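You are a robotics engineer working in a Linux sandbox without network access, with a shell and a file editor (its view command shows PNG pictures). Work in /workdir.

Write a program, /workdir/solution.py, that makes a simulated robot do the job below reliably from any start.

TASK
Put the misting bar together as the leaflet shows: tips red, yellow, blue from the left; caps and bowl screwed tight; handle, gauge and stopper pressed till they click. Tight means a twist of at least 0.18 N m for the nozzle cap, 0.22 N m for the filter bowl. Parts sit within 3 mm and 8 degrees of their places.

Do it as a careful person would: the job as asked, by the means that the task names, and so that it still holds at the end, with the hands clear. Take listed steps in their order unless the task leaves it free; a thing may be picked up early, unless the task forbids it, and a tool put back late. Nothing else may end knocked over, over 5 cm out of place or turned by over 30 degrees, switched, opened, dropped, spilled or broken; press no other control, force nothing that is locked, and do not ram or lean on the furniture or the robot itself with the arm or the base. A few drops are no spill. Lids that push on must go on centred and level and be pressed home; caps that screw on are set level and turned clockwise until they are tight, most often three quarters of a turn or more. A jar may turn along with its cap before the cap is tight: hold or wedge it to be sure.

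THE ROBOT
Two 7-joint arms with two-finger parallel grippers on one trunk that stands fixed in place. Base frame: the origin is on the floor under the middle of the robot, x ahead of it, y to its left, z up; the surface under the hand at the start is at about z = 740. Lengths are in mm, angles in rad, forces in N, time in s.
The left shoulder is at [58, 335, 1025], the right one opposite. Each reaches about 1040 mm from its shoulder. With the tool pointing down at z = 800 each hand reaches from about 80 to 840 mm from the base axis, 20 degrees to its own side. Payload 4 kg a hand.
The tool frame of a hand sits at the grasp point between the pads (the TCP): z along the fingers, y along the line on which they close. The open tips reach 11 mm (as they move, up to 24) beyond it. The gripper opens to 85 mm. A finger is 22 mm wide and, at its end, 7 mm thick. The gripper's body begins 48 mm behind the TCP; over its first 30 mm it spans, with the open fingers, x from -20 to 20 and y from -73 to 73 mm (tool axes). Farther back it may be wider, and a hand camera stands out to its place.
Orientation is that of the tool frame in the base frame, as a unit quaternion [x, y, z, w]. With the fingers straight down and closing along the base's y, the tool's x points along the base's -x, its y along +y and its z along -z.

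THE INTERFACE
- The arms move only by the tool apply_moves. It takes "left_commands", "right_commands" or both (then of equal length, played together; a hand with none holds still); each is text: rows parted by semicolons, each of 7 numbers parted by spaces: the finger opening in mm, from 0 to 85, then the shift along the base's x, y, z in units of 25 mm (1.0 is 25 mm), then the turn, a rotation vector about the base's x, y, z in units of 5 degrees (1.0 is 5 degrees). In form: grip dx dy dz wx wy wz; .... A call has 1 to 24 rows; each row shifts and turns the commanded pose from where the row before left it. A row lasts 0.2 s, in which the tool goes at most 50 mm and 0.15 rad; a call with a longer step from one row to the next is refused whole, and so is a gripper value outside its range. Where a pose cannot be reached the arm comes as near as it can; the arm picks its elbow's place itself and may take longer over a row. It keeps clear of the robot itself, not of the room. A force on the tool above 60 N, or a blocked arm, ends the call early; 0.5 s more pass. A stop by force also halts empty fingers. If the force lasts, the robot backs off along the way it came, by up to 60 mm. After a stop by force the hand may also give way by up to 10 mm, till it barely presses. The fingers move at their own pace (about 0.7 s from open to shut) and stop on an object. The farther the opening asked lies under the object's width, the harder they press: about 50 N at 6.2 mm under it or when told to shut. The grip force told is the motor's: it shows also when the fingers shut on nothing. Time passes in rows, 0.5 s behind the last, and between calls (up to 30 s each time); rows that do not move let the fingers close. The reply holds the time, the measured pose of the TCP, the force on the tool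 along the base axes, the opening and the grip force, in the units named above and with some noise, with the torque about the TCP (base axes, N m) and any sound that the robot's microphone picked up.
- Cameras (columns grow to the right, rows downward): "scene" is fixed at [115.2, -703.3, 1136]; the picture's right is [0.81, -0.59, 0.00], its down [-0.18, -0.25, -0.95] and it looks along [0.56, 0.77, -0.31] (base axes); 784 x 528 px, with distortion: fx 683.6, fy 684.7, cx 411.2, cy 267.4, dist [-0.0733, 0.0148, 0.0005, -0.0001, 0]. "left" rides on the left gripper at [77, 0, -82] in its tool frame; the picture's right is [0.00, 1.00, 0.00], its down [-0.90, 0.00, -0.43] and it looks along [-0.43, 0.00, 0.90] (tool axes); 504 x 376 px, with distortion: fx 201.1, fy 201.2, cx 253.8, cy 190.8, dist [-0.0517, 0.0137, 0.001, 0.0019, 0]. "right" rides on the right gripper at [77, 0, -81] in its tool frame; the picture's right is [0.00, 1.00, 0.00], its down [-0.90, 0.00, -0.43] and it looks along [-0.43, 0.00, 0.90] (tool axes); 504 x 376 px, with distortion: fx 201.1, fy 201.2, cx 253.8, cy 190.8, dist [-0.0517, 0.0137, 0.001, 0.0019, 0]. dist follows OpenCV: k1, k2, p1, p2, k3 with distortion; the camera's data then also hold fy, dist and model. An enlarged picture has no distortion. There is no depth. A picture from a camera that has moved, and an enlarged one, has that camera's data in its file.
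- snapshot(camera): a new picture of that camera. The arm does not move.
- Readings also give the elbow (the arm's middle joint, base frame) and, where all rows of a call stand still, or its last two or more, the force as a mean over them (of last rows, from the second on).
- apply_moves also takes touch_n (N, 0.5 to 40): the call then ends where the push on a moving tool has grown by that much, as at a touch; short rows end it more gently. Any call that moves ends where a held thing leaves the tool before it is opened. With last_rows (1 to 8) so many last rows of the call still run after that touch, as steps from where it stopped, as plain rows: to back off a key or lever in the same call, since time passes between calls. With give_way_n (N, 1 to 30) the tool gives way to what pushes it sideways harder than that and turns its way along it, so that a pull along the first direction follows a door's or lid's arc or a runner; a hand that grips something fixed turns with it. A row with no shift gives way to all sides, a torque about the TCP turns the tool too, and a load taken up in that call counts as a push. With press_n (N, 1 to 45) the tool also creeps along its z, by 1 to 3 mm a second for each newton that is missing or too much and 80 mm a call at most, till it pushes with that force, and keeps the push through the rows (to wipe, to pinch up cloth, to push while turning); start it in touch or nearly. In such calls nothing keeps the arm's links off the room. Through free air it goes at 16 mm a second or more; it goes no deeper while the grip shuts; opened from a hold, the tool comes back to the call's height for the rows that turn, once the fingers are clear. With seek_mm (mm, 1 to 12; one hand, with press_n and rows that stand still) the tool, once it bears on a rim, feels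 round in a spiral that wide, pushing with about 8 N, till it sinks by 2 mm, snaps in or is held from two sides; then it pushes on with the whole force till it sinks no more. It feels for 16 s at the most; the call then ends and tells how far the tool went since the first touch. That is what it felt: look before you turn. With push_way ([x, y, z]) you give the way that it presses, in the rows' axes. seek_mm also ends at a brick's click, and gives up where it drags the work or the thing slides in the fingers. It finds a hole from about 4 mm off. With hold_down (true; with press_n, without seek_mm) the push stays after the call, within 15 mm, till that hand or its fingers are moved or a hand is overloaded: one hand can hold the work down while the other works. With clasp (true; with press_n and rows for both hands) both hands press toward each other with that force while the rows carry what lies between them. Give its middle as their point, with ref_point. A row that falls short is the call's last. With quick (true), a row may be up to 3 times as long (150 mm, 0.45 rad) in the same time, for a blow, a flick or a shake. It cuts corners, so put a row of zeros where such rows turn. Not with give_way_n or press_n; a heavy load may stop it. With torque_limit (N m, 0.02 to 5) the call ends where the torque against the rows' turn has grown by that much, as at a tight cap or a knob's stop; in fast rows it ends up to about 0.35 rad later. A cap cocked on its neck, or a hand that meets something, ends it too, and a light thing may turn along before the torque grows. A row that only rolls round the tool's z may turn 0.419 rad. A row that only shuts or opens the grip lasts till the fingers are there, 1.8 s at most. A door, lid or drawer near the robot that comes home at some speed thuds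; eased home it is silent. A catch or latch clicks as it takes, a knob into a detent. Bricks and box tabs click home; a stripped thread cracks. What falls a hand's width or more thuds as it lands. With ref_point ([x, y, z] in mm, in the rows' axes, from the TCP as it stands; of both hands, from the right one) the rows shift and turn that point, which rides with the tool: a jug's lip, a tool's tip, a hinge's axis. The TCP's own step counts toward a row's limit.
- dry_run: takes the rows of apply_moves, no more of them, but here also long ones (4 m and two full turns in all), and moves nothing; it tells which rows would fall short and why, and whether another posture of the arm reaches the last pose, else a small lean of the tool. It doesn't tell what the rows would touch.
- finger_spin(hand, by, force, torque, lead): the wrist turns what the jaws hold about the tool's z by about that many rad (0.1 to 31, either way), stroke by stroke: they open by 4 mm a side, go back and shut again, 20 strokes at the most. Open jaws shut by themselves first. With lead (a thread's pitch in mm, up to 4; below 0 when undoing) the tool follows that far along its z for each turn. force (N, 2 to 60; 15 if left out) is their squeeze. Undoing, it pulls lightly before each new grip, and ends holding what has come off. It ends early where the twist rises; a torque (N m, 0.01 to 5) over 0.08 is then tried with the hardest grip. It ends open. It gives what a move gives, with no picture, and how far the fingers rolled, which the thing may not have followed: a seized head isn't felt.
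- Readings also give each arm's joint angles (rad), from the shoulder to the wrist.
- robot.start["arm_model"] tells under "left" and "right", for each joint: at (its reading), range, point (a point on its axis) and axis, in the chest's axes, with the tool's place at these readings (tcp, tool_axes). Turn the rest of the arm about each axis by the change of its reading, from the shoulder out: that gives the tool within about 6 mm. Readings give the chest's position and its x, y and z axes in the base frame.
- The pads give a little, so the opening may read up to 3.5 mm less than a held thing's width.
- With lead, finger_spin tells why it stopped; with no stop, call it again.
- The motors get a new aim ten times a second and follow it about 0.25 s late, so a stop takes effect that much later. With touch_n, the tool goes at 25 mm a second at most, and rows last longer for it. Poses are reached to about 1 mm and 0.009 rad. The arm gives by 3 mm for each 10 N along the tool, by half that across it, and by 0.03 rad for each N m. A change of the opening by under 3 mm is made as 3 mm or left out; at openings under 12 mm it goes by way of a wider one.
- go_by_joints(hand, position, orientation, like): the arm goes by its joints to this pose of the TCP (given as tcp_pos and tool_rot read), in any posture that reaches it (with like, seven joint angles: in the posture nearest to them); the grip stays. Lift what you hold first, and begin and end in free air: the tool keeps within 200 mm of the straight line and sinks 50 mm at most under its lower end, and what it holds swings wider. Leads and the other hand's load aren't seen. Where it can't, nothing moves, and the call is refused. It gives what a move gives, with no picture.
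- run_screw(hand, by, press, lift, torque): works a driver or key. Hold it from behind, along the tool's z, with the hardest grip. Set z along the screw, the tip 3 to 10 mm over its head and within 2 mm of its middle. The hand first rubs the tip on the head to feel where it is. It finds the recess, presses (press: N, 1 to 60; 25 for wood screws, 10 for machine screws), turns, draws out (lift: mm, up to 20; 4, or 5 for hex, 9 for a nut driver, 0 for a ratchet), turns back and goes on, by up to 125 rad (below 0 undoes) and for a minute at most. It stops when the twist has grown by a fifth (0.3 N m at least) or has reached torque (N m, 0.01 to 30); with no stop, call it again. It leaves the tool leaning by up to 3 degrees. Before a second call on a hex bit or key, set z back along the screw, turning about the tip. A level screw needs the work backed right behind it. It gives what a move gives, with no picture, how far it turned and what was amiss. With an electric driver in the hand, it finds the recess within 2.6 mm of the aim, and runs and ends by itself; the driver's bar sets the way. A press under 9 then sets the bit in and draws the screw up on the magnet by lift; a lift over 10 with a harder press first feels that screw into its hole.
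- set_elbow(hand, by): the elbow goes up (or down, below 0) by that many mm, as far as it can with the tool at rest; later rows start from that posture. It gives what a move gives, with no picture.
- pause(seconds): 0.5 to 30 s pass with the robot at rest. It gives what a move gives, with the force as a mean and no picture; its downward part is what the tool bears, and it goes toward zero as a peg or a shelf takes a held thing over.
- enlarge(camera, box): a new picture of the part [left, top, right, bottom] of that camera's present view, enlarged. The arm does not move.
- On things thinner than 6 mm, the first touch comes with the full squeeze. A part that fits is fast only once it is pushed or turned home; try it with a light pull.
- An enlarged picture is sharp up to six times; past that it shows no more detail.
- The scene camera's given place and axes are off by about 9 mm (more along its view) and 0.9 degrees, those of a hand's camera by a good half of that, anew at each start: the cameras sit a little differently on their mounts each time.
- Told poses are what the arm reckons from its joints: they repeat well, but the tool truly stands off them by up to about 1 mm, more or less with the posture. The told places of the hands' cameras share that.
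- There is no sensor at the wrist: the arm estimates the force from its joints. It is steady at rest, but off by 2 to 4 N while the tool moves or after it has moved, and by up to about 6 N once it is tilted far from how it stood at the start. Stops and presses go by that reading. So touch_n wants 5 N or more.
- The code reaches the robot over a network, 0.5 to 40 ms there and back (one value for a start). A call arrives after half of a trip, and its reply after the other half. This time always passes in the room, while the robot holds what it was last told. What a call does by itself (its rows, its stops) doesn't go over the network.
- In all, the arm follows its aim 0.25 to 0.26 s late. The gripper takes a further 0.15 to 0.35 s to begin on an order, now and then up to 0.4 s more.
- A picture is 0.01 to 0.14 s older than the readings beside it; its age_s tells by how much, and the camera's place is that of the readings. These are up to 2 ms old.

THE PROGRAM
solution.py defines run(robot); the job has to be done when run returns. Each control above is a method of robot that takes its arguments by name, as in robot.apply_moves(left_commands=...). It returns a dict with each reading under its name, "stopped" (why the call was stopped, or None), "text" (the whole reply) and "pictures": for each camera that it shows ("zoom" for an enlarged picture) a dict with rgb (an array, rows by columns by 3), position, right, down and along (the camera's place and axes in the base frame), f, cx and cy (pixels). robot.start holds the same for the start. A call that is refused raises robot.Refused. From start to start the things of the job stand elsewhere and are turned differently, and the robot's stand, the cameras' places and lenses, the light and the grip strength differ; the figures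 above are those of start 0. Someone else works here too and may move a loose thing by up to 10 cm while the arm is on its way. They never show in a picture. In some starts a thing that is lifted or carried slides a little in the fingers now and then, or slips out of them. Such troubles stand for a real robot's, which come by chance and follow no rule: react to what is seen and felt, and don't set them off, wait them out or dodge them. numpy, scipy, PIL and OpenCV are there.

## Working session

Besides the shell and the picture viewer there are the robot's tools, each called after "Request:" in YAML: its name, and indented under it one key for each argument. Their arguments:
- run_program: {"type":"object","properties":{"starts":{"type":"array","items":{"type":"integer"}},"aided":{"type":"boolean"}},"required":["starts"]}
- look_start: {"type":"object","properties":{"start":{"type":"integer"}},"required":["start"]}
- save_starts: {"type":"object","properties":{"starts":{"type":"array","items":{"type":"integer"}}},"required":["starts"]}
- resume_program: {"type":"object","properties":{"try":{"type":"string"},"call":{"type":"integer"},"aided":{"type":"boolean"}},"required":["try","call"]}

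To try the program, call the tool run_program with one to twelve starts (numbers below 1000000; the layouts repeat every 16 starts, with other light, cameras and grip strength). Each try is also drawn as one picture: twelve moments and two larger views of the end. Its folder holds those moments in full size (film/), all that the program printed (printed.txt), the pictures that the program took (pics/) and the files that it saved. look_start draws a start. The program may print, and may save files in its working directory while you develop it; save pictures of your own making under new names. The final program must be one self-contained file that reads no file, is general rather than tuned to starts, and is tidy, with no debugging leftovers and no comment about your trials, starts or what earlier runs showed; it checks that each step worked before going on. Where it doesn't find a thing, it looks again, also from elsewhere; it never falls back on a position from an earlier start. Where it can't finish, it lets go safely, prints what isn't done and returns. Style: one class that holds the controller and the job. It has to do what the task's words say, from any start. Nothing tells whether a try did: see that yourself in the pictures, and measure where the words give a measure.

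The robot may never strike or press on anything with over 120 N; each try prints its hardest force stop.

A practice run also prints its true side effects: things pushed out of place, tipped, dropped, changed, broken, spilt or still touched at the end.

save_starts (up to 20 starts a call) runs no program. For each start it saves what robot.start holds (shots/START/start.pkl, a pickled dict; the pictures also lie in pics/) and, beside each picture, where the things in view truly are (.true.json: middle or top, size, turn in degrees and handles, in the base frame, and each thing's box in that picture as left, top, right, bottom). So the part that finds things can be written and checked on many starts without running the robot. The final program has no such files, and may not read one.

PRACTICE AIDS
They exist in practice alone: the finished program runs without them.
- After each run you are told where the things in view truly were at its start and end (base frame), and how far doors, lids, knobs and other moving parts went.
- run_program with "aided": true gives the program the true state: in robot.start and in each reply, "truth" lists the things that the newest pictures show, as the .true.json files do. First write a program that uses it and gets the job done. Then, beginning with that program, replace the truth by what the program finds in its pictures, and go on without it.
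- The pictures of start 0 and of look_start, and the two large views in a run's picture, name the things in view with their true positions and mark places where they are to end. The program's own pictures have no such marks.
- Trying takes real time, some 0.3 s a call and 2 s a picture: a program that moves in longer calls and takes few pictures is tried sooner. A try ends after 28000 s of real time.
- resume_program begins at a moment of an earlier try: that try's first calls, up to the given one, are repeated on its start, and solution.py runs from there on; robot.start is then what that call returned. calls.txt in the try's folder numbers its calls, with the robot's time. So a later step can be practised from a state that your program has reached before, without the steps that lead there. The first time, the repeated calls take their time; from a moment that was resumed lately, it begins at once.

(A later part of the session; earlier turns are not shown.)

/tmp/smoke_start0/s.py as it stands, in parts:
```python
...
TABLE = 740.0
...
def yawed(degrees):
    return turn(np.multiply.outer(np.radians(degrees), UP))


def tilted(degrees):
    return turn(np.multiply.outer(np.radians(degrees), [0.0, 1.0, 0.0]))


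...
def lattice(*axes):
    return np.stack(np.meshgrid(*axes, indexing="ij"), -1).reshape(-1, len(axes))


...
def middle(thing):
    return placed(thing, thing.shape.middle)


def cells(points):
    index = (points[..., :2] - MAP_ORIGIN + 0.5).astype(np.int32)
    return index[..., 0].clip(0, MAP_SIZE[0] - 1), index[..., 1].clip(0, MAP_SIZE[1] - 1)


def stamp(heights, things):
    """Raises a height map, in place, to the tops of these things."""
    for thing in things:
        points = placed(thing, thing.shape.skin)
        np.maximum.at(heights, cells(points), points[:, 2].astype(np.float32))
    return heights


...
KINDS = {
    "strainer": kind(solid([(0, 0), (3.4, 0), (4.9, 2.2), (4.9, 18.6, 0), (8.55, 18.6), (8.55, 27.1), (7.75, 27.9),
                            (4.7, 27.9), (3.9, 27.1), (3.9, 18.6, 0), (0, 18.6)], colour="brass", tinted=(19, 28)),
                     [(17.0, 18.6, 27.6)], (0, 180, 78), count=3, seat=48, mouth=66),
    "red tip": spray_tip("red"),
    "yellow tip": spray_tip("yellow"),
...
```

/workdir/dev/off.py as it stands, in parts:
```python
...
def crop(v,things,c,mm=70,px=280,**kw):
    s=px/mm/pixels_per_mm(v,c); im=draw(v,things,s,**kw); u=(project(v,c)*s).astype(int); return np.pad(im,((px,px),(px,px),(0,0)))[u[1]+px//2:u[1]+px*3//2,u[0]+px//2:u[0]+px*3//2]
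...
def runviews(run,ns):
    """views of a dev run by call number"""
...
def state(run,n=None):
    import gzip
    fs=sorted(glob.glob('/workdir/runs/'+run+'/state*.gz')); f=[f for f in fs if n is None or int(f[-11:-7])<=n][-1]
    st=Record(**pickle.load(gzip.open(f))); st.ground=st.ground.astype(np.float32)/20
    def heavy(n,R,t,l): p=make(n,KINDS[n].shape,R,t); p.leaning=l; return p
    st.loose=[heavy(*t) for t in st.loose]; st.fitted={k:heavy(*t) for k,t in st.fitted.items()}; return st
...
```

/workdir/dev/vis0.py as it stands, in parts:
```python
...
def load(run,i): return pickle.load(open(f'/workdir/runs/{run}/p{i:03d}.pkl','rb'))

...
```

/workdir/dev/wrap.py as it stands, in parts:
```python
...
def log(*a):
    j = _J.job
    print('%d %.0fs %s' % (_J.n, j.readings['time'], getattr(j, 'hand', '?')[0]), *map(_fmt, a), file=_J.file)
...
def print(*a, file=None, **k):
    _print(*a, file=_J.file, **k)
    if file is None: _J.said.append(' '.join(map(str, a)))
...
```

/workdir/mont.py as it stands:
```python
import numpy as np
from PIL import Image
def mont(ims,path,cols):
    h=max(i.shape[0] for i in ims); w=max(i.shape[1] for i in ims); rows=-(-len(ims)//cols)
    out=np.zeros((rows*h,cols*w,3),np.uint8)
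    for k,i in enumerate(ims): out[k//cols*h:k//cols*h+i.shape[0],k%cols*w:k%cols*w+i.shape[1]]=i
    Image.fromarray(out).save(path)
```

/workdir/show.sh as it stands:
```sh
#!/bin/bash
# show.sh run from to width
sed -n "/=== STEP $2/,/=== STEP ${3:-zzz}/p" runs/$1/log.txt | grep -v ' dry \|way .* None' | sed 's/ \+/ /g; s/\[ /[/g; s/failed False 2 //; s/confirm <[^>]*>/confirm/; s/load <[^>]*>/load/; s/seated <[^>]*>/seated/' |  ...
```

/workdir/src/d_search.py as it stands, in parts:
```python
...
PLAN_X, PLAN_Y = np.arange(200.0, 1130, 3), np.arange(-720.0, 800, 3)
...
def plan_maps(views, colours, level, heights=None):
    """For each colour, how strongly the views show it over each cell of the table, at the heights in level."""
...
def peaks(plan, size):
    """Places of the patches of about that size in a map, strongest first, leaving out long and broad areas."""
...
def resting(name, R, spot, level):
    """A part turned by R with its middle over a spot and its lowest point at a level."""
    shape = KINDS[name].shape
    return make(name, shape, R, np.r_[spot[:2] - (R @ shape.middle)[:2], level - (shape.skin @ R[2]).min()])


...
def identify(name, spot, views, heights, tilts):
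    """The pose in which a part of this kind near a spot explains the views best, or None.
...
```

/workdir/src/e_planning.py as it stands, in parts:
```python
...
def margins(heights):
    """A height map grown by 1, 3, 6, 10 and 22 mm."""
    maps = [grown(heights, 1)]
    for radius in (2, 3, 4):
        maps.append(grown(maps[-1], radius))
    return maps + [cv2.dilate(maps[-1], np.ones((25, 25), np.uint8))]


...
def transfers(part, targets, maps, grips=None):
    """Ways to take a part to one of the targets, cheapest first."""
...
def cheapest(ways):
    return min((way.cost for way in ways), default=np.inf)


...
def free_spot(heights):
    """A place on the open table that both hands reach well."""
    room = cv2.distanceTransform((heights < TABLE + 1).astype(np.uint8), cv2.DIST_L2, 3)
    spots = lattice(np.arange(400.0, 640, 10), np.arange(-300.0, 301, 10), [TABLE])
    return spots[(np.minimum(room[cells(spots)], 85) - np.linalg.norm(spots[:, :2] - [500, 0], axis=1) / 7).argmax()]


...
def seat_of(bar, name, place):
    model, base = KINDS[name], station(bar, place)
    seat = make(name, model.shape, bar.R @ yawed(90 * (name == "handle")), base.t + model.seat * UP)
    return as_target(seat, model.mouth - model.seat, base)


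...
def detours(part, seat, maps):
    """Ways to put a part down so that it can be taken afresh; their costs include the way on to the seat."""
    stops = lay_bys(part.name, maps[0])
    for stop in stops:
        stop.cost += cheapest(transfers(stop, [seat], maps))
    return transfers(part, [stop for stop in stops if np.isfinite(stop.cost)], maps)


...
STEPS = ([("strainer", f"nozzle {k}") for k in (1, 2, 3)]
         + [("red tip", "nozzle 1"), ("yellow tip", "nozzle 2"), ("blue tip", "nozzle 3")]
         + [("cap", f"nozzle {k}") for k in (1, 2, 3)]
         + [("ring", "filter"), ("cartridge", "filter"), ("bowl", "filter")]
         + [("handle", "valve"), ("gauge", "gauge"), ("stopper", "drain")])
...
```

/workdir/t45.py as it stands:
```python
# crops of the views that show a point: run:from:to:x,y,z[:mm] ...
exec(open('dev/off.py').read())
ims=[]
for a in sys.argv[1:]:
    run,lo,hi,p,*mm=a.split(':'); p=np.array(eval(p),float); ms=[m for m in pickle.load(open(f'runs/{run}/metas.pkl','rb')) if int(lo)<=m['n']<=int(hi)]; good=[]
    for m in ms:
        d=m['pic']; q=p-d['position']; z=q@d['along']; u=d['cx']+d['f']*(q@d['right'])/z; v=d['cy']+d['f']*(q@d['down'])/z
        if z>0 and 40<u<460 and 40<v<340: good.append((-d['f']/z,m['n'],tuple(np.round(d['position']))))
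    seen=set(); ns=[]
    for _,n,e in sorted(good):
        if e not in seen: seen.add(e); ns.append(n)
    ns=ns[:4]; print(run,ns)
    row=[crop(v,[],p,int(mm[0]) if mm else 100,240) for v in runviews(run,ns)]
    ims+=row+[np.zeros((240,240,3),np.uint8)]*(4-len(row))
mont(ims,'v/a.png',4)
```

View /workdir/v/a.png

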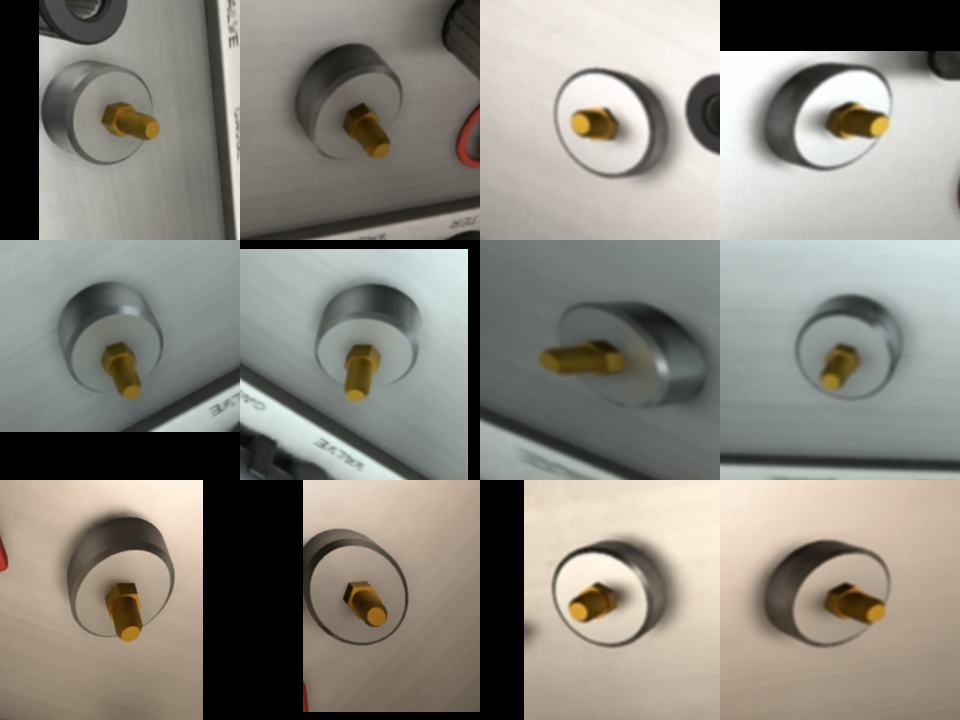

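```bash
cd /workdir && ./show.sh 029_start6408 "strainer nozzle 3" "red tip" 170 | sed -n 1,32p; cat > t46.py <<'EOF'
exec(open('dev/off.py').read())
rng=np.random.default_rng(0); runs=sorted(r for r in glob.glob('runs/019*')+glob.glob('runs/02[12]*') if '3207' not in r)
for step in [STEPS[k] for k in (2,4,7,10,11,12,13,14)][int(sys.argv[1])::2]:
    name=step[0]
    for tilt in KINDS[name].rests:
        if tilt==0: continue
        out=[]
        for run in runs[::3]:
            run=run[5:]; L=[l for l in open(f'runs/{run}/log.txt') if 'STEP' in l]
            st=state(run,int([l for l in L if 'STEP %s %s'%step in l][0].split()[0]))
            H=stamp(st.ground.copy(),[p for p in st.loose if p.name!=name]+list(st.fitted.values())); maps=margins(H); seat=seat_of(st.bar,*step)
            for _ in range(2):
                p=resting(name,yawed(rng.uniform(0,360))@tilted(tilt)@yawed(rng.uniform(0,360)*KINDS[name].round),free_spot(H),TABLE)
                c=cheapest(transfers(p,[seat],maps))
                out.append('%.0f'%c if c<6 else '%.0f/%.0f'%(c,cheapest(detours(p,seat,maps))))
        print(name,tilt,' '.join(out),flush=True)
EOF
(OMP_NUM_THREADS=1 timeout 570 python3 t46.py 0 > /tmp/o0.txt 2>&1 &  OMP_NUM_THREADS=1 timeout 570 python3 t46.py 1 > /tmp/o1.txt 2>&1; wait); cat /tmp/o0.txt /tmp/o1.txt
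```

```text
287 301s r === STEP strainer nozzle 3 real 692 cpu 48
288 301s r ROUGH
291 307s r confirm <strainer [583.2 -204. 766.8] t179 h179 s0.74 |err[1.2 -1. 0.8] t180 y-48>
292 310s r sink -0.81 [-0.1 -3.4 0.2]
293 311s r gripped True None 17.2 46.0 [-0.3 -0.9 -0.6]
297 318s r sink 26.20 [0. 1.1 0.8]
299 320s r sink 26.00 [0.2 -1.4 0.1]
321 334s r found nearby [<strainer [419.4 -88. 754.2] t179 h-180 s0.82 |err[0.4 -0. 0.2] t180 y-44>]
322 334s r ROUGH
325 345s r confirm <strainer [425.4 -81.4 754.2] t179 h-180 s0.09 |err[48.4 -80.4 0.2] t180 y-49>
strainer for nozzle 3: it isn't where it was
345 356s r found nearby [<strainer [375.9 -0.8 754. ] t179 h-180 s0.76 |err[-1.1 0.2 0. ] t180 y-49>]
346 356s r ROUGH
350 374s r confirm <strainer [375.3 -1.4 754.7] t178 h-178 s0.77 |err[-1.7 -0.4 0.7] t180 y-49>
351 377s r sink -0.50 [0.9 -1.7 1. ]
352 378s r gripped True None 17.6 46.5 [-0.1 -0.3 -0.4]
356 384s r sink 26.20 [0.8 -1.5 0.1]
358 386s r sink 25.90 [-0.5 -3.2 1.8]
380 401s r found nearby [<strainer [431. -89.2 754.1] t179 h-180 s0.82>]
381 401s r ROUGH
385 424s r confirm <strainer [429.7 -89.5 754.8] t179 h180 s0.80>
386 426s r sink -0.13 [0.3 -1.2 0.8]
387 428s r gripped True None 17.2 47.1 [0.1 -0.7 -0.1]
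391 433s r sink 26.90 [-1. -1.8 0.2]
393 435s r sink 26.80 [0.5 -0.4 0.9]
415 450s r found nearby [<strainer [431.3 -88.5 754.1] t179 h180 s0.85>]
416 450s r ROUGH
420 474s r confirm <strainer [431.8 -87.2 754.9] t178 h180 s0.76>
421 477s r sink -0.88 [-0.6 -0.8 1.5]
422 478s r gripped True None 17.6 46.5 [-0. -0.3 -0.8]
426 484s r sink 25.70 [-1.2 -1.6 1.1]
428 486s r sink 25.90 [-0.7 -0.8 -0.1]
strainer 180 inf/inf inf/inf inf/inf inf/inf inf/inf inf/inf inf/inf inf/inf inf/inf inf/inf inf/inf inf/inf
strainer 78 4 5 6 5 5 4 4 5 4 3 5 4
cap 180 inf/10 inf/10 inf/12 inf/12 inf/11 inf/10 inf/11 inf/10 inf/7 inf/7 inf/7 inf/7
cap 90 3 3 3 6/5 3 3 3 4 3 2 2 3
bowl 91 3 4 2 2 2 2 6 2 2 2 3 2
bowl 180 inf/7 inf/7 inf/7 inf/7 inf/7 inf/7 inf/7 inf/7 inf/6 inf/6 inf/6 inf/6
gauge 180 inf/inf inf/inf inf/inf inf/inf inf/inf inf/inf inf/inf inf/inf inf/inf inf/inf inf/inf inf/inf
gauge 57 7/13 1 3 3 1 3 2 2 2 1 3 3
yellow tip 180 inf/13 inf/13 inf/15 inf/15 inf/15 inf/15 inf/15 inf/15 inf/11 inf/11 inf/11 inf/11
yellow tip 102 9/11 inf/11 inf/13 inf/13 inf/12 inf/12 inf/12 inf/12 11/10 7/10 inf/10 7/10
cartridge 90 5 2 3 2 2 2 2 5 2 2 2 2
handle 180 inf/inf inf/inf inf/inf inf/inf inf/inf inf/inf inf/inf inf/inf inf/inf inf/inf inf/inf inf/inf
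handle 90 inf/16 inf/inf inf/15 inf/14 inf/16 inf/16 inf/inf inf/16 inf/14 inf/14 inf/inf inf/15
stopper 90 6/6 9/7 5 7/7 6/6 6 7/7 4 4 5 5 7/7
stopper 180 inf/14 inf/14 inf/15 inf/14 inf/inf inf/inf inf/inf inf/inf inf/11 inf/11 inf/13 inf/13
```

```bash
cd /workdir && for r in 6400 6408 6412; do echo == $r; ./show.sh 029_start$r "ring" "handle" 150 | awk '/LETFALL/{f=1} f' | grep "ring\|ROUGH\|RAKE\|gripped\|LETF\|nearby" | grep -v "^ring for\|seated" | head -n $([ $r = 6400 ] && echo 24 || echo 9); done
```

```text
== 6400
1185 1383s l LETFALL ([585.5 278.3 878.6] sl0@133 yaw32)
1196 1394s l perched <ring [589.7 274.2 803.8] t32 h6 s0.85 |err[0.7 1.2 0.8] t33 y-115> False
1198 1395s l ROUGH
1201 1399s l confirm <ring [589.8 273.9 804. ] t31 h7 s0.88 |err[0.8 0.9 1. ] t33 y-115>
1203 1403s l gripped True None 48.9 36.7 [0.4 0.3 1.4]
1218 1414s l perched <ring [583.4 271.8 803.3] t35 h2 s0.84 |err[1.4 0.8 0.3] t35 y-119> False
1220 1415s l ROUGH
1224 1425s l confirm <ring [583.4 271.6 803.4] t35 h2 s0.86 |err[1.4 0.6 0.4] t35 y-119>
1226 1429s l gripped True None 48.1 36.8 [-0.2 -0.1 0.1]
1252 1448s l found nearby []
1321 1503s l perched <ring [579.9 282.9 796.4] t15 h3 s0.28 |err[80.9 7.9 50.4] t170 y104> False
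1340 1514s l found nearby []
 <ring [499.9 275.5 742.1] t2 h5 s0.69 |err[0.9 0.5 -3.9] t170 y104>]
1404 1559s l confirm <ring [501.3 275.8 742.4] t3 h3 s0.73 |err[2.3 0.8 -3.6] t170 y104>
1407 1564s l gripped False 17.80 0.0 6.3 [0.6 0.3 12.2]
1429 1577s l found nearby [<stopper [495.7 270.1 747. ] t90 h-147 s0.82>]
1498 1631s l perched <ring [580.2 282.9 797. ] t15 h1 s0.28> False
1517 1643s l found nearby []
1587 1696s l perched <ring [582.4 281.2 797.9] t1 h0 s0.26> True
1606 1707s l found nearby []
== 6408
1110 1520s l LETFALL ([562.4 170.7 878.9] sl0@148 yaw115)
1121 1528s l perched <ring [589.7 184.6 799.1] t1 h-5 s0.29> True
1141 1541s l found nearby []
1209 1597s r perched <ring [589.4 183.4 799.2] t3 h-5 s0.29> True
1227 1605s r found nearby []
1295 1660s l perched <ring [589.6 184.5 798.7] t2 h-5 s0.29> True
1315 1674s l found nearby []
1383 1729s r perched <ring [589.2 183.6 798.7] t2 h-5 s0.29> True
1401 1737s r found nearby []
== 6412
871 1034s l LETFALL ([691.6 111.5 878.2] sl0@-8 yaw111)
882 1044s l perched <ring [667.1 118.6 798.4] t1 h-10 s0.29> True
901 1053s l found nearby [<ring [766.1 88.3 742.1] t0 h-0 s0.80>]
905 1065s l RAKE [0.1 5.2 25.2] [-10.4 -38.6 0. ]
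926 1080s l found nearby [<ring [765. 76.9 742.1] t0 h-0 s0.80>]
929 1092s l RAKE [0.9 -6.7 24.2] [-5.2 39.7 0. ]
950 1106s l found nearby [<ring [763.9 81.5 742.1] t0 h0 s0.79 |err[0.9 -0.5 0.1] t180 y139>]
953 1119s l RAKE [-6.1 -36.8 25.2] [5.2 39.7 0. ]
974 1134s l found nearby [<ring [765.3 93.3 742.1] t0 h-0 s0.79>]
```

```bash
cd /workdir && cat > t47.py <<'EOF'
# history of a thing's truth: run name from
import sys,pickle
last=None
for m in pickle.load(open(f'runs/{sys.argv[1]}/metas.pkl','rb')):
    if int(sys.argv[3])<=m['n']<=int((sys.argv[4:] or [9999])[0]):
        T=[(t['centre'],t['tilt']) for t in m['truth'] or [] if sys.argv[2] in t['name']]
        if T and T!=last: print(m['n'],T); last=T
EOF
python3 t47.py 029_start6408 ring 1100 | head; python3 t47.py 029_start6405 yellow 300 | tail -n 5; grep -n "STEP cap\|LETFALL\|yellow" runs/029_start6405/log.txt | sed -n '/cap nozzle 1/,/cap nozzle 3/p' | cut -c1-200;  ./show.sh 029_start6405 "cap nozzle 2" "cap nozzle 3" 150 | grep -v "way\|sink" | head -22
```

```text
300 [([682.0, -63.0, 752.0], 0)]
455 [([664.0, -98.0, 750.0], 42)]
222:567 610s l === STEP cap nozzle 1 real 1362 cpu 97
227:578 632s r LETFALL ([643.8 -31.2 909.6] sl0@90 yaw-142)
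231:582 634s r seated <yellow tip [607.8 -76.4 822. ] t0 h8 s0.00 |err[-56.2  21.6  72. ] t42 y-125> <yellow tip [609.2 -76.  820.7] t19 h7 s0.41 |err[-54.8  22.   70.7] t42 y-125> 0.94 False
234:591 644s r perched <yellow tip [607.9 -74.5 819. ] t2 h6 s0.58 |err[-56.1  23.5  69. ] t42 y-125> True
259:672 777s r === STEP cap nozzle 2 real 1712 cpu 105
264:681 789s r LETFALL ([641.5 -81.9 909.5] sl15@24 yaw-157)
267:684 791s r seated <yellow tip [607.8 -76.4 822. ] t0 h8 s0.00 |err[-56.2  21.6  72. ] t42 y-125> <yellow tip [607.8 -75.9 820.8] t4 h8 s0.42 |err[-56.2  22.1  70.8] t42 y-125> 1.00 True
270:693 801s r perched <yellow tip [607.7 -74.5 819.4] t2 h7 s0.57 |err[-56.3  23.5  69.4] t42 y-125> True
304:799 969s r === STEP cap nozzle 3 real 2102 cpu 112
672 777s r === STEP cap nozzle 2 real 1712 cpu 105
676 781s r confirm <cap [771.5 -384.1 752.8] t1 h-0 s0.63 |err[0.5 -0.1 0.8] t0 y64>
678 785s r gripped True 32.50 32.8 19.7 [-0. 0.6 0.5]
681 789s r LETFALL ([641.5 -81.9 909.5] sl15@24 yaw-157)
682 790s r ! apply_moves ['heard: thud'] ([641.4 -81.9 909.5] sl15@24 yaw-157)
cap for nozzle 2: let fall
684 791s r seated <yellow tip [607.8 -75.9 820.8] t4 h8 s0.42 |err[-56.2 22.1 70.8] t42 y-125> 1.00 True
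693 801s r perched <yellow tip [607.7 -74.5 819.4] t2 h7 s0.57 |err[-56.3 23.5 69.4] t42 y-125> True
694 801s r seated <blue tip [617.4 -151. 821.7] t1 h8 s0.86 |err[-0.6 1. -0.3] t0 y-128> 1.00 True
695 801s r seated <cap [606.9 -74.9 816.2] t1 h8 s0.33 |err[8.9 -72.9 6.2] t0 y-134> 0.78 True
705 814s r perched <cap [607.4 -74.9 815.5] t0 h10 s0.33 |err[9.4 -72.9 5.5] t0 y-134> True
724 828s r found nearby []
cap for nozzle 2: the cap isn't in its place
731 843s l confirm <cap [823.4 157.2 752.6] t0 h-0 s0.51 |err[0.4 0.2 0.6] t0 y142>
733 847s l gripped True 32.50 32.3 18.7 [0.3 -0.5 0.4]
737 851s l load <cap [606.9 -77.4 891.7] t0 h-37 s0.72 |err[-0.1 -0.4 0.7] t1 y105> shift [0.2 0.2 -0.1] turn [0.1 0.4 0.1]
738 851s l base nozzle 2 [0. 0. 0.] 0.00 0.00
740 857s l put cap 0 gap 0.34
743 860s l seated <cap [607.2 -77.7 816.8] t8 h8 s0.67 |err[-0.8 -0.7 0.8] t0 y104> 1.00 False
751 866s l perched <cap [607.4 -76.3 816.6] t1 h8 s0.71 |err[-0.6 0.7 0.6] t0 y104> True
758 877s r base cap [-0.3 0.2 0. ] 0.69 0.93
762 892s r stroke 240.00 240.14 240.14 [607.8 -77.3 832.4] [0.2 -0.1 0.1] 76.70
```

```bash
cd /workdir && ./show.sh 029_start6405 "yellow tip" "blue tip" 150 | grep -v "way\|sink" | head -8;  ./show.sh 029_start6412 "yellow tip" "cap nozzle 1" 130 | grep -v "way\|sink" | sed -n 4,40p; python3 t45.py 029_start6405:450:700:608,-76,815:70 029_start6405:450:700:664,-98,750:70 029_start6400:1252:1430:497,274,744 029_start6412:901:930:765,85,742:130; grep -h "perched\|seated" runs/0{19,21,22,26,29}*/log.txt | python3 -c "
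import sys,re,collections,numpy as np
D=collections.defaultdict(list)
for l in sys.stdin:
    m=re.findall(r'<([a-z ]+) \[[^]]*\] t\d+ h-?\d+ s([\d.]+) \|err\[([^]]*)\]',l)
    if m:
        n,s,e=m[-1]; D[n,'perched' in l,np.linalg.norm([float(x) for x in e.split()])<9].append(float(s))
for n in sorted({k[0] for k in D}):
    print(n,*['%s there %s absent %s;'%('perched' if p else 'first',sorted(D[n,p,True])[:4],sorted(D[n,p,False])[-5:]) for p in (False,True)])"
```

```text
443 457s r === STEP yellow tip nozzle 2 real 1051 cpu 78
447 464s r confirm <yellow tip [681. -61.9 752. ] t0 h1 s0.87 |err[-1. 1.1 -0. ] t0 y93>
449 468s r gripped True 13.10 12.7 17.2 [-0.1 0.1 0.9]
452 471s r LETFALL ([642.6 -66.2 900.2] sl0@135 yaw143)
453 472s r ! apply_moves ['heard: thud'] ([642.5 -66.1 899.1] sl0@135 yaw143)
yellow tip for nozzle 2: let fall
455 472s r seated <red tip [598.1 -1.5 821.7] t1 h8 s0.00 |err[0.1 -0.5 -0.3] t0 y121> 0.00 True
464 484s r perched <red tip [597.8 -0.4 822.4] t0 h8 s0.89 |err[-0.2 0.6 0.4] t0 y121> True
342 342s r found nearby [<yellow tip [714.3 -90. 748.3] t102 h-19 s0.78 |err[1.3 -0. 0.3] t102 y-12>]
347 351s r confirm <yellow tip [713.5 -89.8 748.1] t103 h-19 s0.81 |err[0.5 0.2 0.1] t102 y-12>
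349 355s r gripped True 13.10 12.7 18.0 [0.2 -0.1 -0.7]
353 360s r load <yellow tip [409.7 49.5 793.3] t103 h45 s0.89 |err[0.7 0.5 0.3] t101 y54> shift [0.1 0.1 -0.1] turn [0. 1.3 0.1]
355 363s r put yellow tip 0 gap -0.26
363 375s l confirm <yellow tip [402.6 43.3 748.4] t102 h45 s0.01 |err[-58.4 -81.7 0.4] t102 y47>
yellow tip for nozzle 2: it isn't where it was
382 384s l found nearby [<yellow tip [461.2 123.7 748.3] t103 h-42 s0.83 |err[0.2 -1.3 0.3] t102 y47>]
387 396s l confirm <yellow tip [460.9 124. 748.4] t102 h-42 s0.83 |err[-0.1 -1. 0.4] t102 y47>
389 400s l gripped True 13.10 12.7 16.1 [-0.1 0.4 -0. ]
393 409s l LETFALL ([602.7 -192.7 883. ] sl90@-24 yaw156)
yellow tip for nozzle 2: let fall
396 411s l seated <red tip [633. -93.6 822. ] t0 h-9 s0.00 |err[0. 0.4 0. ] t0 y-96> 0.00 True
404 419s l perched <red tip [633.6 -94.4 822.6] t0 h-9 s0.87 |err[0.6 -0.4 0.6] t0 y-96> True
405 419s l seated <strainer [620.7 -167.5 802.3] t0 h-9 s0.87 |err[0.7 -0.5 0.3] t0 y-26> 0.63 True
406 419s l seated <strainer [609.1 -242.2 802.4] t0 h-9 s0.84 |err[0.1 -0.2 0.4] t0 y6> 0.61 True
407 419s l seated <yellow tip [620.8 -168.8 820.4] t16 h-8 s0.34 |err[-87.2 -2.8 72.4] t102 y-148> 0.77 False
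415 426s l perched <yellow tip [621.2 -167.5 819. ] t14 h-9 s0.53 |err[-86.8 -1.5 71. ] t102 y-148> False
yellow tip for nozzle 2: the yellow tip sits askew
423 441s r confirm <yellow tip [620. -172.8 820.8] t14 h-8 s0.59 |err[-88. -6.8 72.8] t102 y-148>
yellow tip for nozzle 2: it lies otherwise than it seemed
429 450s r confirm <yellow tip [620.4 -167.3 820.9] t12 h-9 s0.56 |err[-87.6 -1.3 72.9] t102 y-148>
yellow tip for nozzle 2: it lies otherwise than it seemed
434 454s r confirm <yellow tip [620.5 -161.9 822.4] t6 h-9 s0.63 |err[-87.5 4.1 74.4] t102 y-148>
yellow tip for nozzle 2: it lies otherwise than it seemed
439 458s r confirm <yellow tip [622.8 -162.1 822.5] t8 h-9 s0.64 |err[-85.2 3.9 74.5] t102 y-148>
yellow tip for nozzle 2: it lies otherwise than it seemed
444 465s r confirm <yellow tip [621.9 -166.7 820.6] t10 h-9 s0.49 |err[-86.1 -0.7 72.6] t102 y-148>
yellow tip for nozzle 2: it lies otherwise than it seemed
449 469s r confirm <yellow tip [627.4 -168.4 821.8] t20 h-8 s0.69 |err[-80.6 -2.4 73.8] t102 y-148>
yellow tip for nozzle 2: it lies otherwise than it seemed
454 473s r confirm <yellow tip [628. -168.8 823.2] t22 h-8 s0.73 |err[-80. -2.8 75.2] t102 y-148>
456 477s r gripped True 13.10 8.1 0.0 [-0.4 -0. -0.5]
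yellow tip for nozzle 2: the fingers didn't get hold of it
460 480s r seated <yellow tip [622.2 -168.2 821.7] t10 h-9 s0.48 |err[-85.8 -2.2 73.7] t102 y-148> 1.00 False
469 490s r perched <yellow tip [620.4 -167.2 818.8] t4 h-8 s0.54 |err[-87.6 -1.2 70.8] t102 y-148> True
469 490s r === STEP blue tip nozzle 3 real 1120 cpu 78
029_start6405 [465, 684, 499, 582]
029_start6405 [533, 694, 567, 466]
029_start6400 [1404, 1321, 1329, 1428]
029_start6412 [925, 916]
blue tip first there [0.0, 0.0, 0.76, 0.79] absent [0.26, 0.32]; perched there [0.87, 0.88, 0.88, 0.88] absent [0.28, 0.3];
bowl first there [0.58, 0.73, 0.76, 0.76] absent [0.15, 0.39]; perched there [0.74] absent [0.3];
cap first there [0.52, 0.55, 0.55, 0.55] absent [0.29, 0.29, 0.31, 0.33, 0.33]; perched there [0.71] absent [0.33, 0.34, 0.34, 0.34, 0.37];
cartridge first there [0.48, 0.57, 0.59, 0.6] absent [0.28]; perched there [0.66] absent [0.36];
gauge first there [0.7, 0.72, 0.79, 0.88] absent [0.3, 0.3, 0.31, 0.31, 0.32]; perched there [0.89, 0.94, 0.94, 0.98] absent [0.3, 0.31, 0.31, 0.32, 0.32];
handle first there [0.82, 0.82, 0.83, 0.83] absent [0.12, 0.16, 0.17]; perched there [] absent [0.17, 0.18, 0.21];
red tip first there [0.0, 0.0, 0.0, 0.45] absent [0.25, 0.29]; perched there [0.61, 0.87, 0.87, 0.89] absent [0.32, 0.33];
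ring first there [0.71, 0.72, 0.73, 0.75] absent [0.29, 0.3, 0.3, 0.32]; perched there [0.84, 0.85] absent [0.28, 0.3];
stopper first there [0.75, 0.77, 0.78, 0.79] absent [0.4]; perched there [0.94, 0.95, 0.95, 0.95] absent [0.36];
strainer first there [0.0, 0.0, 0.0, 0.0] absent [0.33, 0.33, 0.33, 0.33, 0.33]; perched there [0.51, 0.54, 0.58, 0.62] absent [0.29, 0.3, 0.3, 0.32, 0.33];
yellow tip first there [0.7, 0.7, 0.72, 0.76] absent [0.41, 0.42, 0.48, 0.51, 0.57]; perched there [0.85, 0.85] absent [0.54, 0.57, 0.57, 0.58, 0.58];
```

View /workdir/v/a.png

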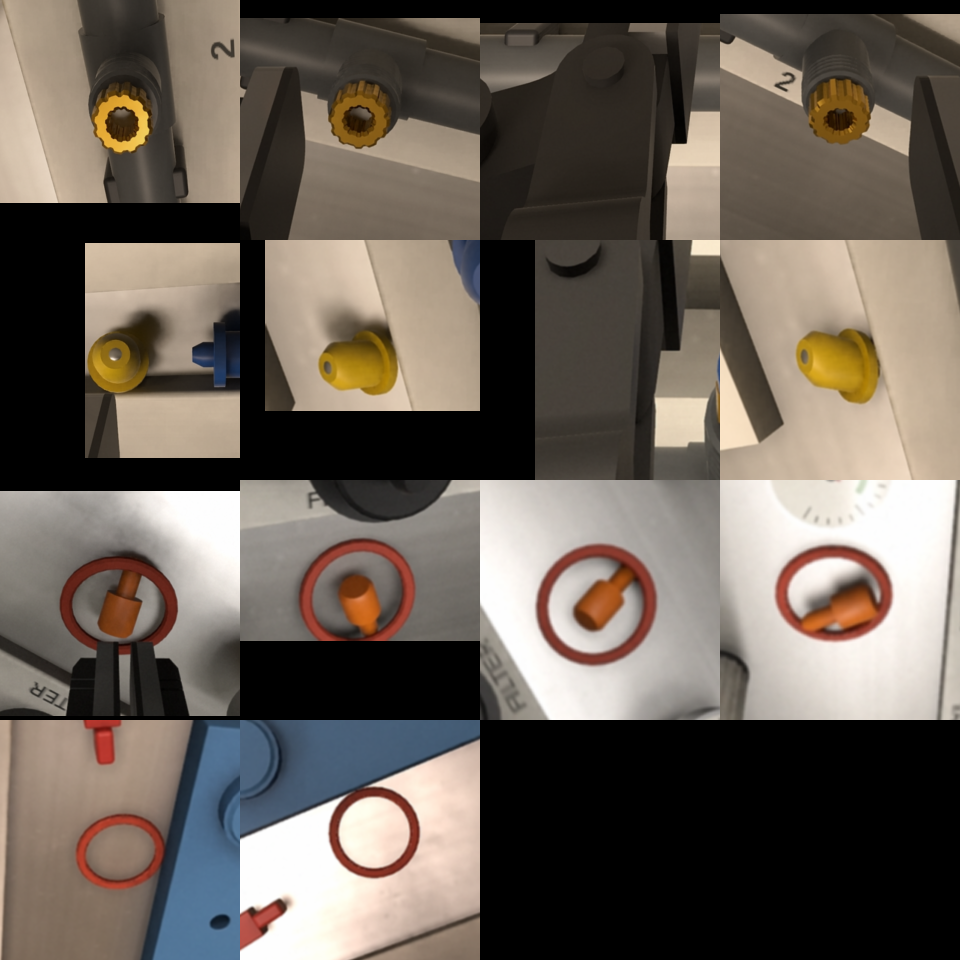

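```bash
cd /workdir && ./show.sh 029_start6403 "red tip" "blue tip" 125 | grep -v "way\|sink\| base \|put \|load" | grep -B3 -A1 "askew\|ROUGH" | head -60; python3 - <<'EOF'
from PIL import Image
import glob
print(sorted(glob.glob('/workdir/runs/029_start6408/film/*')))
Image.open('/workdir/runs/029_start6408/film.png').crop((0,600,1280,1000)).save('/workdir/v/b.png')
EOF
```

```text
360 371s r seated <strainer [617. -7.9 802.1] t2 h-2 s0.85 |err[-3. 1.1 0.1] t0 y-59> 0.44 True
361 371s r seated <strainer [615.7 -83.6 801.9] t0 h-2 s0.00 |err[-1.3 1.4 -0.1] t0 y-37> 0.00 True
379 400s r perched <strainer [618.7 -80.7 803.4] t14 h-1 s0.62 |err[1.7 4.3 1.4] t0 y-37> False
red tip for nozzle 1: the strainer sits askew
380 401s r === STEP strainer nozzle 2 real 935 cpu 60
--
yellow tip for nozzle 2: let fall
451 478s r seated <red tip [618.7 -7.4 821.1] t13 h-3 s0.56 |err[0.7 1.6 -0.9] t0 y115> 1.00 False
467 508s r perched <red tip [618.6 -6.8 819.8] t13 h2 s0.61 |err[0.6 2.2 -2.2] t0 y115> False
yellow tip for nozzle 2: the red tip sits askew
468 510s r === STEP red tip nozzle 1 real 1158 cpu 69
469 510s r seated <strainer [617.5 -8.4 801.7] t2 h-2 s0.38 |err[-1.5 0.6 -0.3] t0 y-59> 0.16 True
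479 524s r perched <strainer [615.5 -6.4 800.5] t21 h-0 s0.58 |err[-3.5 2.6 -1.5] t0 y-59> False
red tip for nozzle 1: the strainer sits askew
480 525s r === STEP strainer nozzle 1 real 1187 cpu 70
481 525s r seated <strainer [615.8 -83.6 802.9] t1 h-2 s0.82 |err[-1.2 0.4 0.9] t0 y-38> 0.89 True
482 525s r seated <strainer [613.8 -158.4 802.3] t1 h-2 s0.78 |err[-1.2 0.6 0.3] t0 y-141> 0.82 True
501 536s r found nearby [<yellow tip [654. -96.8 763.9] t1 h0 s0.84 |err[-2. 1.2 -0.1] t0 y-135>]
502 536s r ROUGH
506 547s r confirm <strainer [609.3 -15.7 799.4] t23 h-3 s0.30 |err[-9.7 -6.7 -2.6] t0 y-59>
strainer for nozzle 1: it isn't where it was
508 548s r seated <strainer [616.7 -9.4 803.8] t12 h-2 s0.34 |err[-2.3 -0.4 1.8] t0 y-59> 0.09 False
517 558s r perched <strainer [618.3 -9.4 802.1] t18 h0 s0.54 |err[-0.7 -0.4 0.1] t0 y-59> False
strainer for nozzle 1: the strainer sits askew
519 559s r ROUGH
522 567s r confirm <strainer [622.8 -11.4 801.4] t18 h0 s0.46 |err[3.8 -2.4 -0.6] t0 y-59>
--
529 575s r ! apply_moves stopped in row 5 (right hand): the arm was blocked (hand on something outside); the comman [] ([622.
536 583s r seated <strainer [617.7 -8.2 803.5] t4 h-2 s0.47 |err[-1.3 0.8 1.5] t0 y-59> 0.18 True
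545 594s r perched <strainer [615.3 -7.7 801. ] t15 h-1 s0.51 |err[-3.7 1.3 -1. ] t0 y-59> False
strainer for nozzle 1: the strainer sits askew
547 596s r ROUGH
550 604s r confirm <strainer [609.9 -13.1 800.7] t23 h-2 s0.19 |err[-9.1 -4.1 -1.3] t0 y-59>
['/workdir/runs/029_start6408/film/00_0s.png', '/workdir/runs/029_start6408/film/01_74s.png', '/workdir/runs/029_start6408/film/02_116s.png', '/workdir/runs/029_start6408/film/03_189s.png', '/workdir/runs/029_start6408/film/04_272s.png', '/workdir/runs/029_start6408/film/05_437s.png', '/workdir/runs/029_start6408/film/06_640s.png', '/workdir/runs/029_start6408/film/07_1049s.png', '/workdir/runs/029_start6408/film/08_1229s.png', '/workdir/runs/029_start6408/film/09_1512s.png', '/workdir/runs/029_start6408/film/10_1783s.png', '/workdir/runs/029_start6408/film/11_2184s.png']
```

View /workdir/v/b.png

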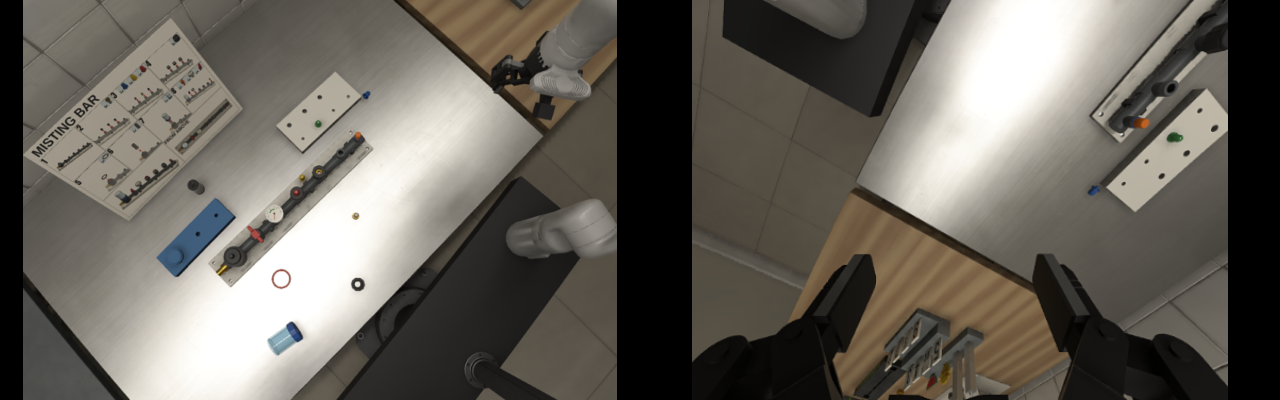

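```bash
cd /workdir && cat > t48.py <<'EOF'
exec(open('dev/off.py').read())
run='029_start6408'; st=state(run,1110); ms=[m['n'] for m in pickle.load(open(f'runs/{run}/metas.pkl','rb'))]
vs=runviews(run,[n for n in ms if 1122<=n<=1141]); known=[p for p in st.loose if p.name!='ring']+list(st.fitted.values())
H=stamp(st.ground.copy(),known); print([(p.name,middle(p).round()) for p in st.loose])
support=H[cells(lattice(PLAN_X, PLAN_Y))]; pl=plan_maps(vs,['red'],np.minimum(support+12,TABLE+38),H)['red']; P=peaks(pl,15); print(P)
for s in P[:6]:
    r=identify('ring',s,vs,H,(0,)); print(s,r and (middle(r),r.score))
ims=[]
run='029_start6403'; st=state(run,440)
for ns,th in (([361,370,379],st.fitted['strainer','nozzle 2']),([451,459,467],st.fitted['red tip','nozzle 1'])):
    ms=[m['n'] for m in pickle.load(open(f'runs/{run}/metas.pkl','rb'))]; ns=[n for n in ms if ns[0]<=n<=ns[-1]]; print(ns)
    ims+=[crop(v,[th],middle(th),60,300) for v in runviews(run,ns)]
mont(ims,'v/a.png',3)
EOF
python3 t48.py; grep "calibrated" runs/029_start6403/log.txt | cut -c1-250
```

```text
[('handle', array([692.,  67., 749.])), ('stopper', array([475., 159., 747.])), ('gauge', array([433.,  21., 761.])), ('bowl', array([367., 256., 765.])), ('green tip', array([ 660., -210.,  770.])), ('cartridge', array([787., 122., 769.])), ('ring', array([708., 287., 776.])), ('blue tip', array([ 620., -363.,  748.])), ('strainer', array([432., -90., 754.])), ('cap', array([314.,  39., 752.]))]
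[[689.  72.]
 [464. 174.]
 [494. 150.]
 [455. 150.]
 [878.  33.]
 [428.  30.]
 [704. 114.]
 [887. 111.]
 [881. -21.]]
[689.  72.] (array([704.08,  60.  , 741.93]), np.float64(0.17625769301194774))
[464. 174.] (array([470.35, 154.04, 742.12]), np.float64(0.7593153040604678))
[494. 150.] (array([470.39, 154.01, 742.14]), np.float64(0.7787715746194412))
[455. 150.] (array([470.35, 154.04, 742.12]), np.float64(0.7593153040604678))
[878.  33.] None
[428.  30.] (array([432.08,  16.94, 742.  ]), np.float64(0.11170549998725438))
[361, 365, 379]
[451, 455, 467]
60 22s l calibrated 13 ([ 612.1 -218.2  740. ] h-1.75) {'left': (array([-0.5, -2. ,  0.2]), [-0.28, -0.26, -0.27]), 'right': (array([-1.3, -2. ,  6.7]), [0.2, -0.02, 0.25])}
86 46s r calibrated 69 ([ 611.6 -219.1  740. ] h-1.74) {'left': (array([-1.9, -1.6, -0.4]), [-0.2, -0.16, -0.16]), 'right': (array([-1.3, -4.9,  6.2]), [0.01, -0.18, 0.35])}
86 46s r calibrated 68 ([ 611.5 -219.1  740. ] h-1.74) {'left': (array([-1.9, -1.6, -0.4]), [-0.2, -0.15, -0.16]), 'right': (array([-1.3, -4.8,  6.2]), [0.04, -0.19, 0.35])}
```

View /workdir/v/a.png

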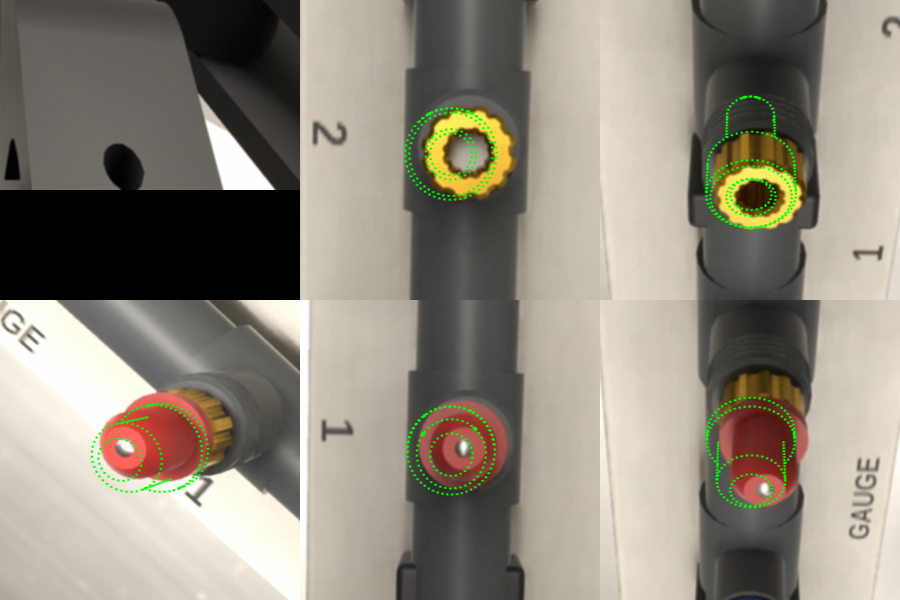

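```bash
cd /workdir && sed -n 186,226p src/c_vision.py; sed -n 88,144p src/d_search.py; cat > t49.py <<'EOF'
exec(open('dev/off.py').read())
run='029_start6403'; ms=pickle.load(open(f'runs/{run}/metas.pkl','rb'))
d=[(b['n'],np.linalg.norm(np.array(a['pic']['position'])-b['pic']['position']),np.degrees(np.linalg.norm(np.array(a['pic']['along'])-b['pic']['along']))) for a,b in zip(ms,ms[5:]) if b['n']==a['n']+5]
d=np.array(d); print(len(d),np.percentile(d[:,1],[50,90,100]),np.percentile(d[:,2],[50,90,100]))
for m in ms:
    if m['n'] in (365,379,451,455,467): print(m['n'],m['hand'],m['pic']['age_s'],m['tool'].t,m['joints'])
EOF
python3 t49.py; grep " base " runs/029_start6403/log.txt | cut -c1-70 | head -24 | paste - -
```

```text
def make(name, shape, R, t):
    return Record(name=name, shape=shape, R=R, t=np.array(t, float), score=0.0, leaning=False)


def read_picture(picture, gains):
    """A view without lens distortion, with the images that the searches work on."""
    rgb, f, centre = picture["rgb"], picture["f"], np.array([picture["cx"], picture["cy"]])
    if "dist" in picture:
        lens = np.array([[f, 0, centre[0]], [0, picture.get("fy", f), centre[1]], [0, 0, 1]])
        rgb = cv2.undistort(rgb, lens, np.array(picture["dist"], float), None,
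                            np.array([[f, 0, centre[0]], [0, f, centre[1]], [0, 0, 1]]))
    u, _, vt = np.linalg.svd(np.stack([picture["right"], picture["down"], picture["along"]], 1))
    eye = np.array(picture["position"], float)
    soft = cv2.GaussianBlur(4000 * np.sqrt(rgb.astype(np.float32) + 10), (0, 0), 0.9).astype(np.uint16)
    hsv = cv2.cvtColor((cv2.GaussianBlur(rgb, (0, 0), 0.8) * gains).astype(np.uint8), cv2.COLOR_RGB2HSV_FULL)
    scale = f / max(eye[2] - TABLE, 100)
    width = int(np.clip(70 * scale, 15, 250)) | 1
    ground = cv2.morphologyEx(hsv[..., 2], cv2.MORPH_CLOSE, np.ones((width, width), np.uint8))
    shade = (255.0 * hsv[..., 2] / np.maximum(ground, 1)).astype(np.uint8)
    return Record(f=f, centre=centre, told_eye=eye, told_axes=u @ vt, eye=eye, axes=u @ vt, soft=soft,
                  tones=np.dstack([hsv, shade]), shrink=min(1.0, 1.3 / scale), edges=None, colours={}, slack=1.0)


def remount(view, mount):
    """Corrects a view's place and axes by the camera's true seat on its mount."""
    view.eye, view.axes = view.told_eye + view.told_axes @ mount[:3], view.told_axes @ turn(mount[3:])


def white_balance(rgb):
    """Gains that turn the steel table grey."""
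    pixels = rgb[:rgb.shape[0] * 3 // 5].reshape(-1, 3).astype(float)
    pixels = pixels[(pixels.max(1) < 235) & (pixels.min(1) > 50)]
    cast = np.median(pixels / pixels.sum(1)[:, None], 0)
    return (cast.min() / cast).astype(np.float32)




def port_marks(views, bar, names, reach):
    """Where the views show the tops of these stations, as (view, point in the bar's frame, pixel)."""
    marks = []
    for view in views:
        for name in names:
            guess = station(bar, name)
            if visible(view, placed(guess, guess.shape.few[:40])).all():
                found = refine(sweep([guess], [view], flat_shifts(reach, 1))[0], [view], spread([2, 2, 0.01], 0.01),
                               (1.5, 1, 0.7))
                top = np.array([0, 0, PORT_HEIGHT])
                if found.score > 0.45:
                    marks.append((view, top + [0, STATIONS[name][0], 0],
                                  project(view, placed(found, top) + found.offsets[0])))
    return marks


def calibrate(marks, bar):
    """The bar's pose and the seat of each camera on its mount that explain the marks best."""
    eyes, axes = (np.array([getattr(view, key) for view, _, _ in marks]) for key in ("told_eye", "told_axes"))
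    hands = np.array([HANDS.index(view.hand) for view, _, _ in marks])
    points = np.array([point for _, point, _ in marks])
    rays = np.array([(pixel - view.centre) / view.f for view, _, pixel in marks])
    # The bar's shift and turn; then for each hand its camera's shift and turn, and the error of its told place.
    scales = np.r_[50, 50, 10, np.tile([4, 4, 4, 0.012, 0.012, 0.012, 0.7, 0.7, 0.7], 2)]

    def unpack(x):
        x = x * scales
        return Record(R=yawed(x[2]) @ bar.R, t=bar.t + [x[0], x[1], 0]), x[3:].reshape(2, 9)

    def misfits(x):
        pose, own = unpack(x)
        own = own[hands]
        local = np.einsum("ni,nij->nj", placed(pose, points) - eyes - own[:, 6:], axes) - own[:, :3]
        local = np.einsum("ni,nij->nj", local, turn(own[:, 3:6]))
        error = (local[:, :2] - rays * local[:, 2:]) / (local[:, 2:] / 400)
        return np.r_[(error / (1 + (error ** 2).sum(1, keepdims=True) / 4) ** 0.3).ravel(), x]

    pose, own = unpack(least_squares(misfits, np.zeros(len(scales))).x)
    return pose, dict(zip(HANDS, own[:, :6]))


def find_behind(overviews, views, bar, name, heights):
    """A tray or the leaflet; they stand behind the bar and roughly in line with it."""
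    shape, lean, depths = SURROUNDINGS[name]
    found = []
    for spot in placed(bar, lattice(steps(*depths, 52), steps(-120, 600, 52), [0.0])):
        yaws = np.arange(-12, 13, 2) if lean else np.arange(-30, 31, 4)
        guesses = [make(name, shape, bar.R @ yawed(yaw) @ tilted(lean), spot) for yaw in yaws]
        chosen = best_views(overviews, guesses[len(yaws) // 2], 2)
        if chosen:
            found += sweep(guesses, chosen, flat_shifts(24, 4), heights)[:2]
    found = sorted(found, key=lambda thing: -thing.score)[:5]
    return max((refine(thing, best_views(views, thing, 4), spread([5, 5, 0.3], [0.1, 0.1, 2]), (7, 5, 3, 2, 2), heights)
                for thing in found), key=lambda thing: thing.score, default=None)

236 [0.22 0.37 1.39] [0.03 0.06 0.15]
365 right 0.034 [ 615.5 -126.   910.4] [ 0.5   0.78  0.6   1.29  2.37 -1.26 -1.34]
379 right 0.026 [ 616.  -113.8  914.6] [ 0.23  0.73  0.03  1.26 -0.37  1.1  -1.62]
451 right 0.043 [657.3 -96.1 910.1] [ 0.7   0.81  0.76  1.28  2.38 -1.08 -2.24]
455 right 0.03 [617.9 -49.8 931. ] [ 0.57  0.8   0.53  1.16  2.43 -1.28 -1.54]
467 right 0.02 [618.  -38.7 935.4] [ 0.34  0.77  0.01  1.12 -0.33  1.17 -1.79]
127 108s r base nozzle 1 [-0.5  0.1  0. ] 0.84 1.00	186 169s r base nozzle 2 [0. 0. 0.] 0.00 0.00
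318 316s l base nozzle 3 [0. 0. 0.] 0.00 0.00	418 434s r base nozzle 2 [-0.3  0.3  0. ] 0.84 1.00
434 456s r base strainer [-0.1 -0.9  0. ] 0.84 0.61	566 621s r base strainer [-0.6  0.2  0. ] 0.74 0.57
582 636s r base strainer [-0.1  0.1  0. ] 0.81 1.00	646 711s r base strainer [1.  0.6 0. ] 0.64 0.54
704 773s r base nozzle 1 [-0.3 -0.5  0. ] 0.71 0.16	713 784s r base cap [-1.  -0.4  0. ] 0.68 0.83
864 1004s r base nozzle 2 [0. 0. 0.] 0.00 0.00	873 1015s r base cap [-0.5 -0.1  0. ] 0.64 0.88
1048 1229s r base nozzle 3 [-0.5  0.5  0. ] 0.68 0.16	1058 1256s r base nozzle 3 [-0.3  0.5  0. ] 0.69 0.17
1117 1337s r base nozzle 3 [0. 0. 0.] 0.00 0.00	1136 1374s r base cap [-0.5  0.7  0.1] 0.64 0.93
1278 1585s l base filter [ 0.5 -0.5  0. ] 0.82 0.26	1325 1628s l base filter [-0.  -0.4 -0. ] 0.75 0.37
2080 2263s l base valve [ 0.  -0.7  0. ] 0.93 1.00	2089 2272s l base handle [ 0.2 -0.9 -0. ] 0.86 1.00
2681 2886s r base drain [ 0.1 -0.   0. ] 0.93 0.67	2691 2899s r base stopper [-0.8  0.5  0.1] 0.85 1.00
```

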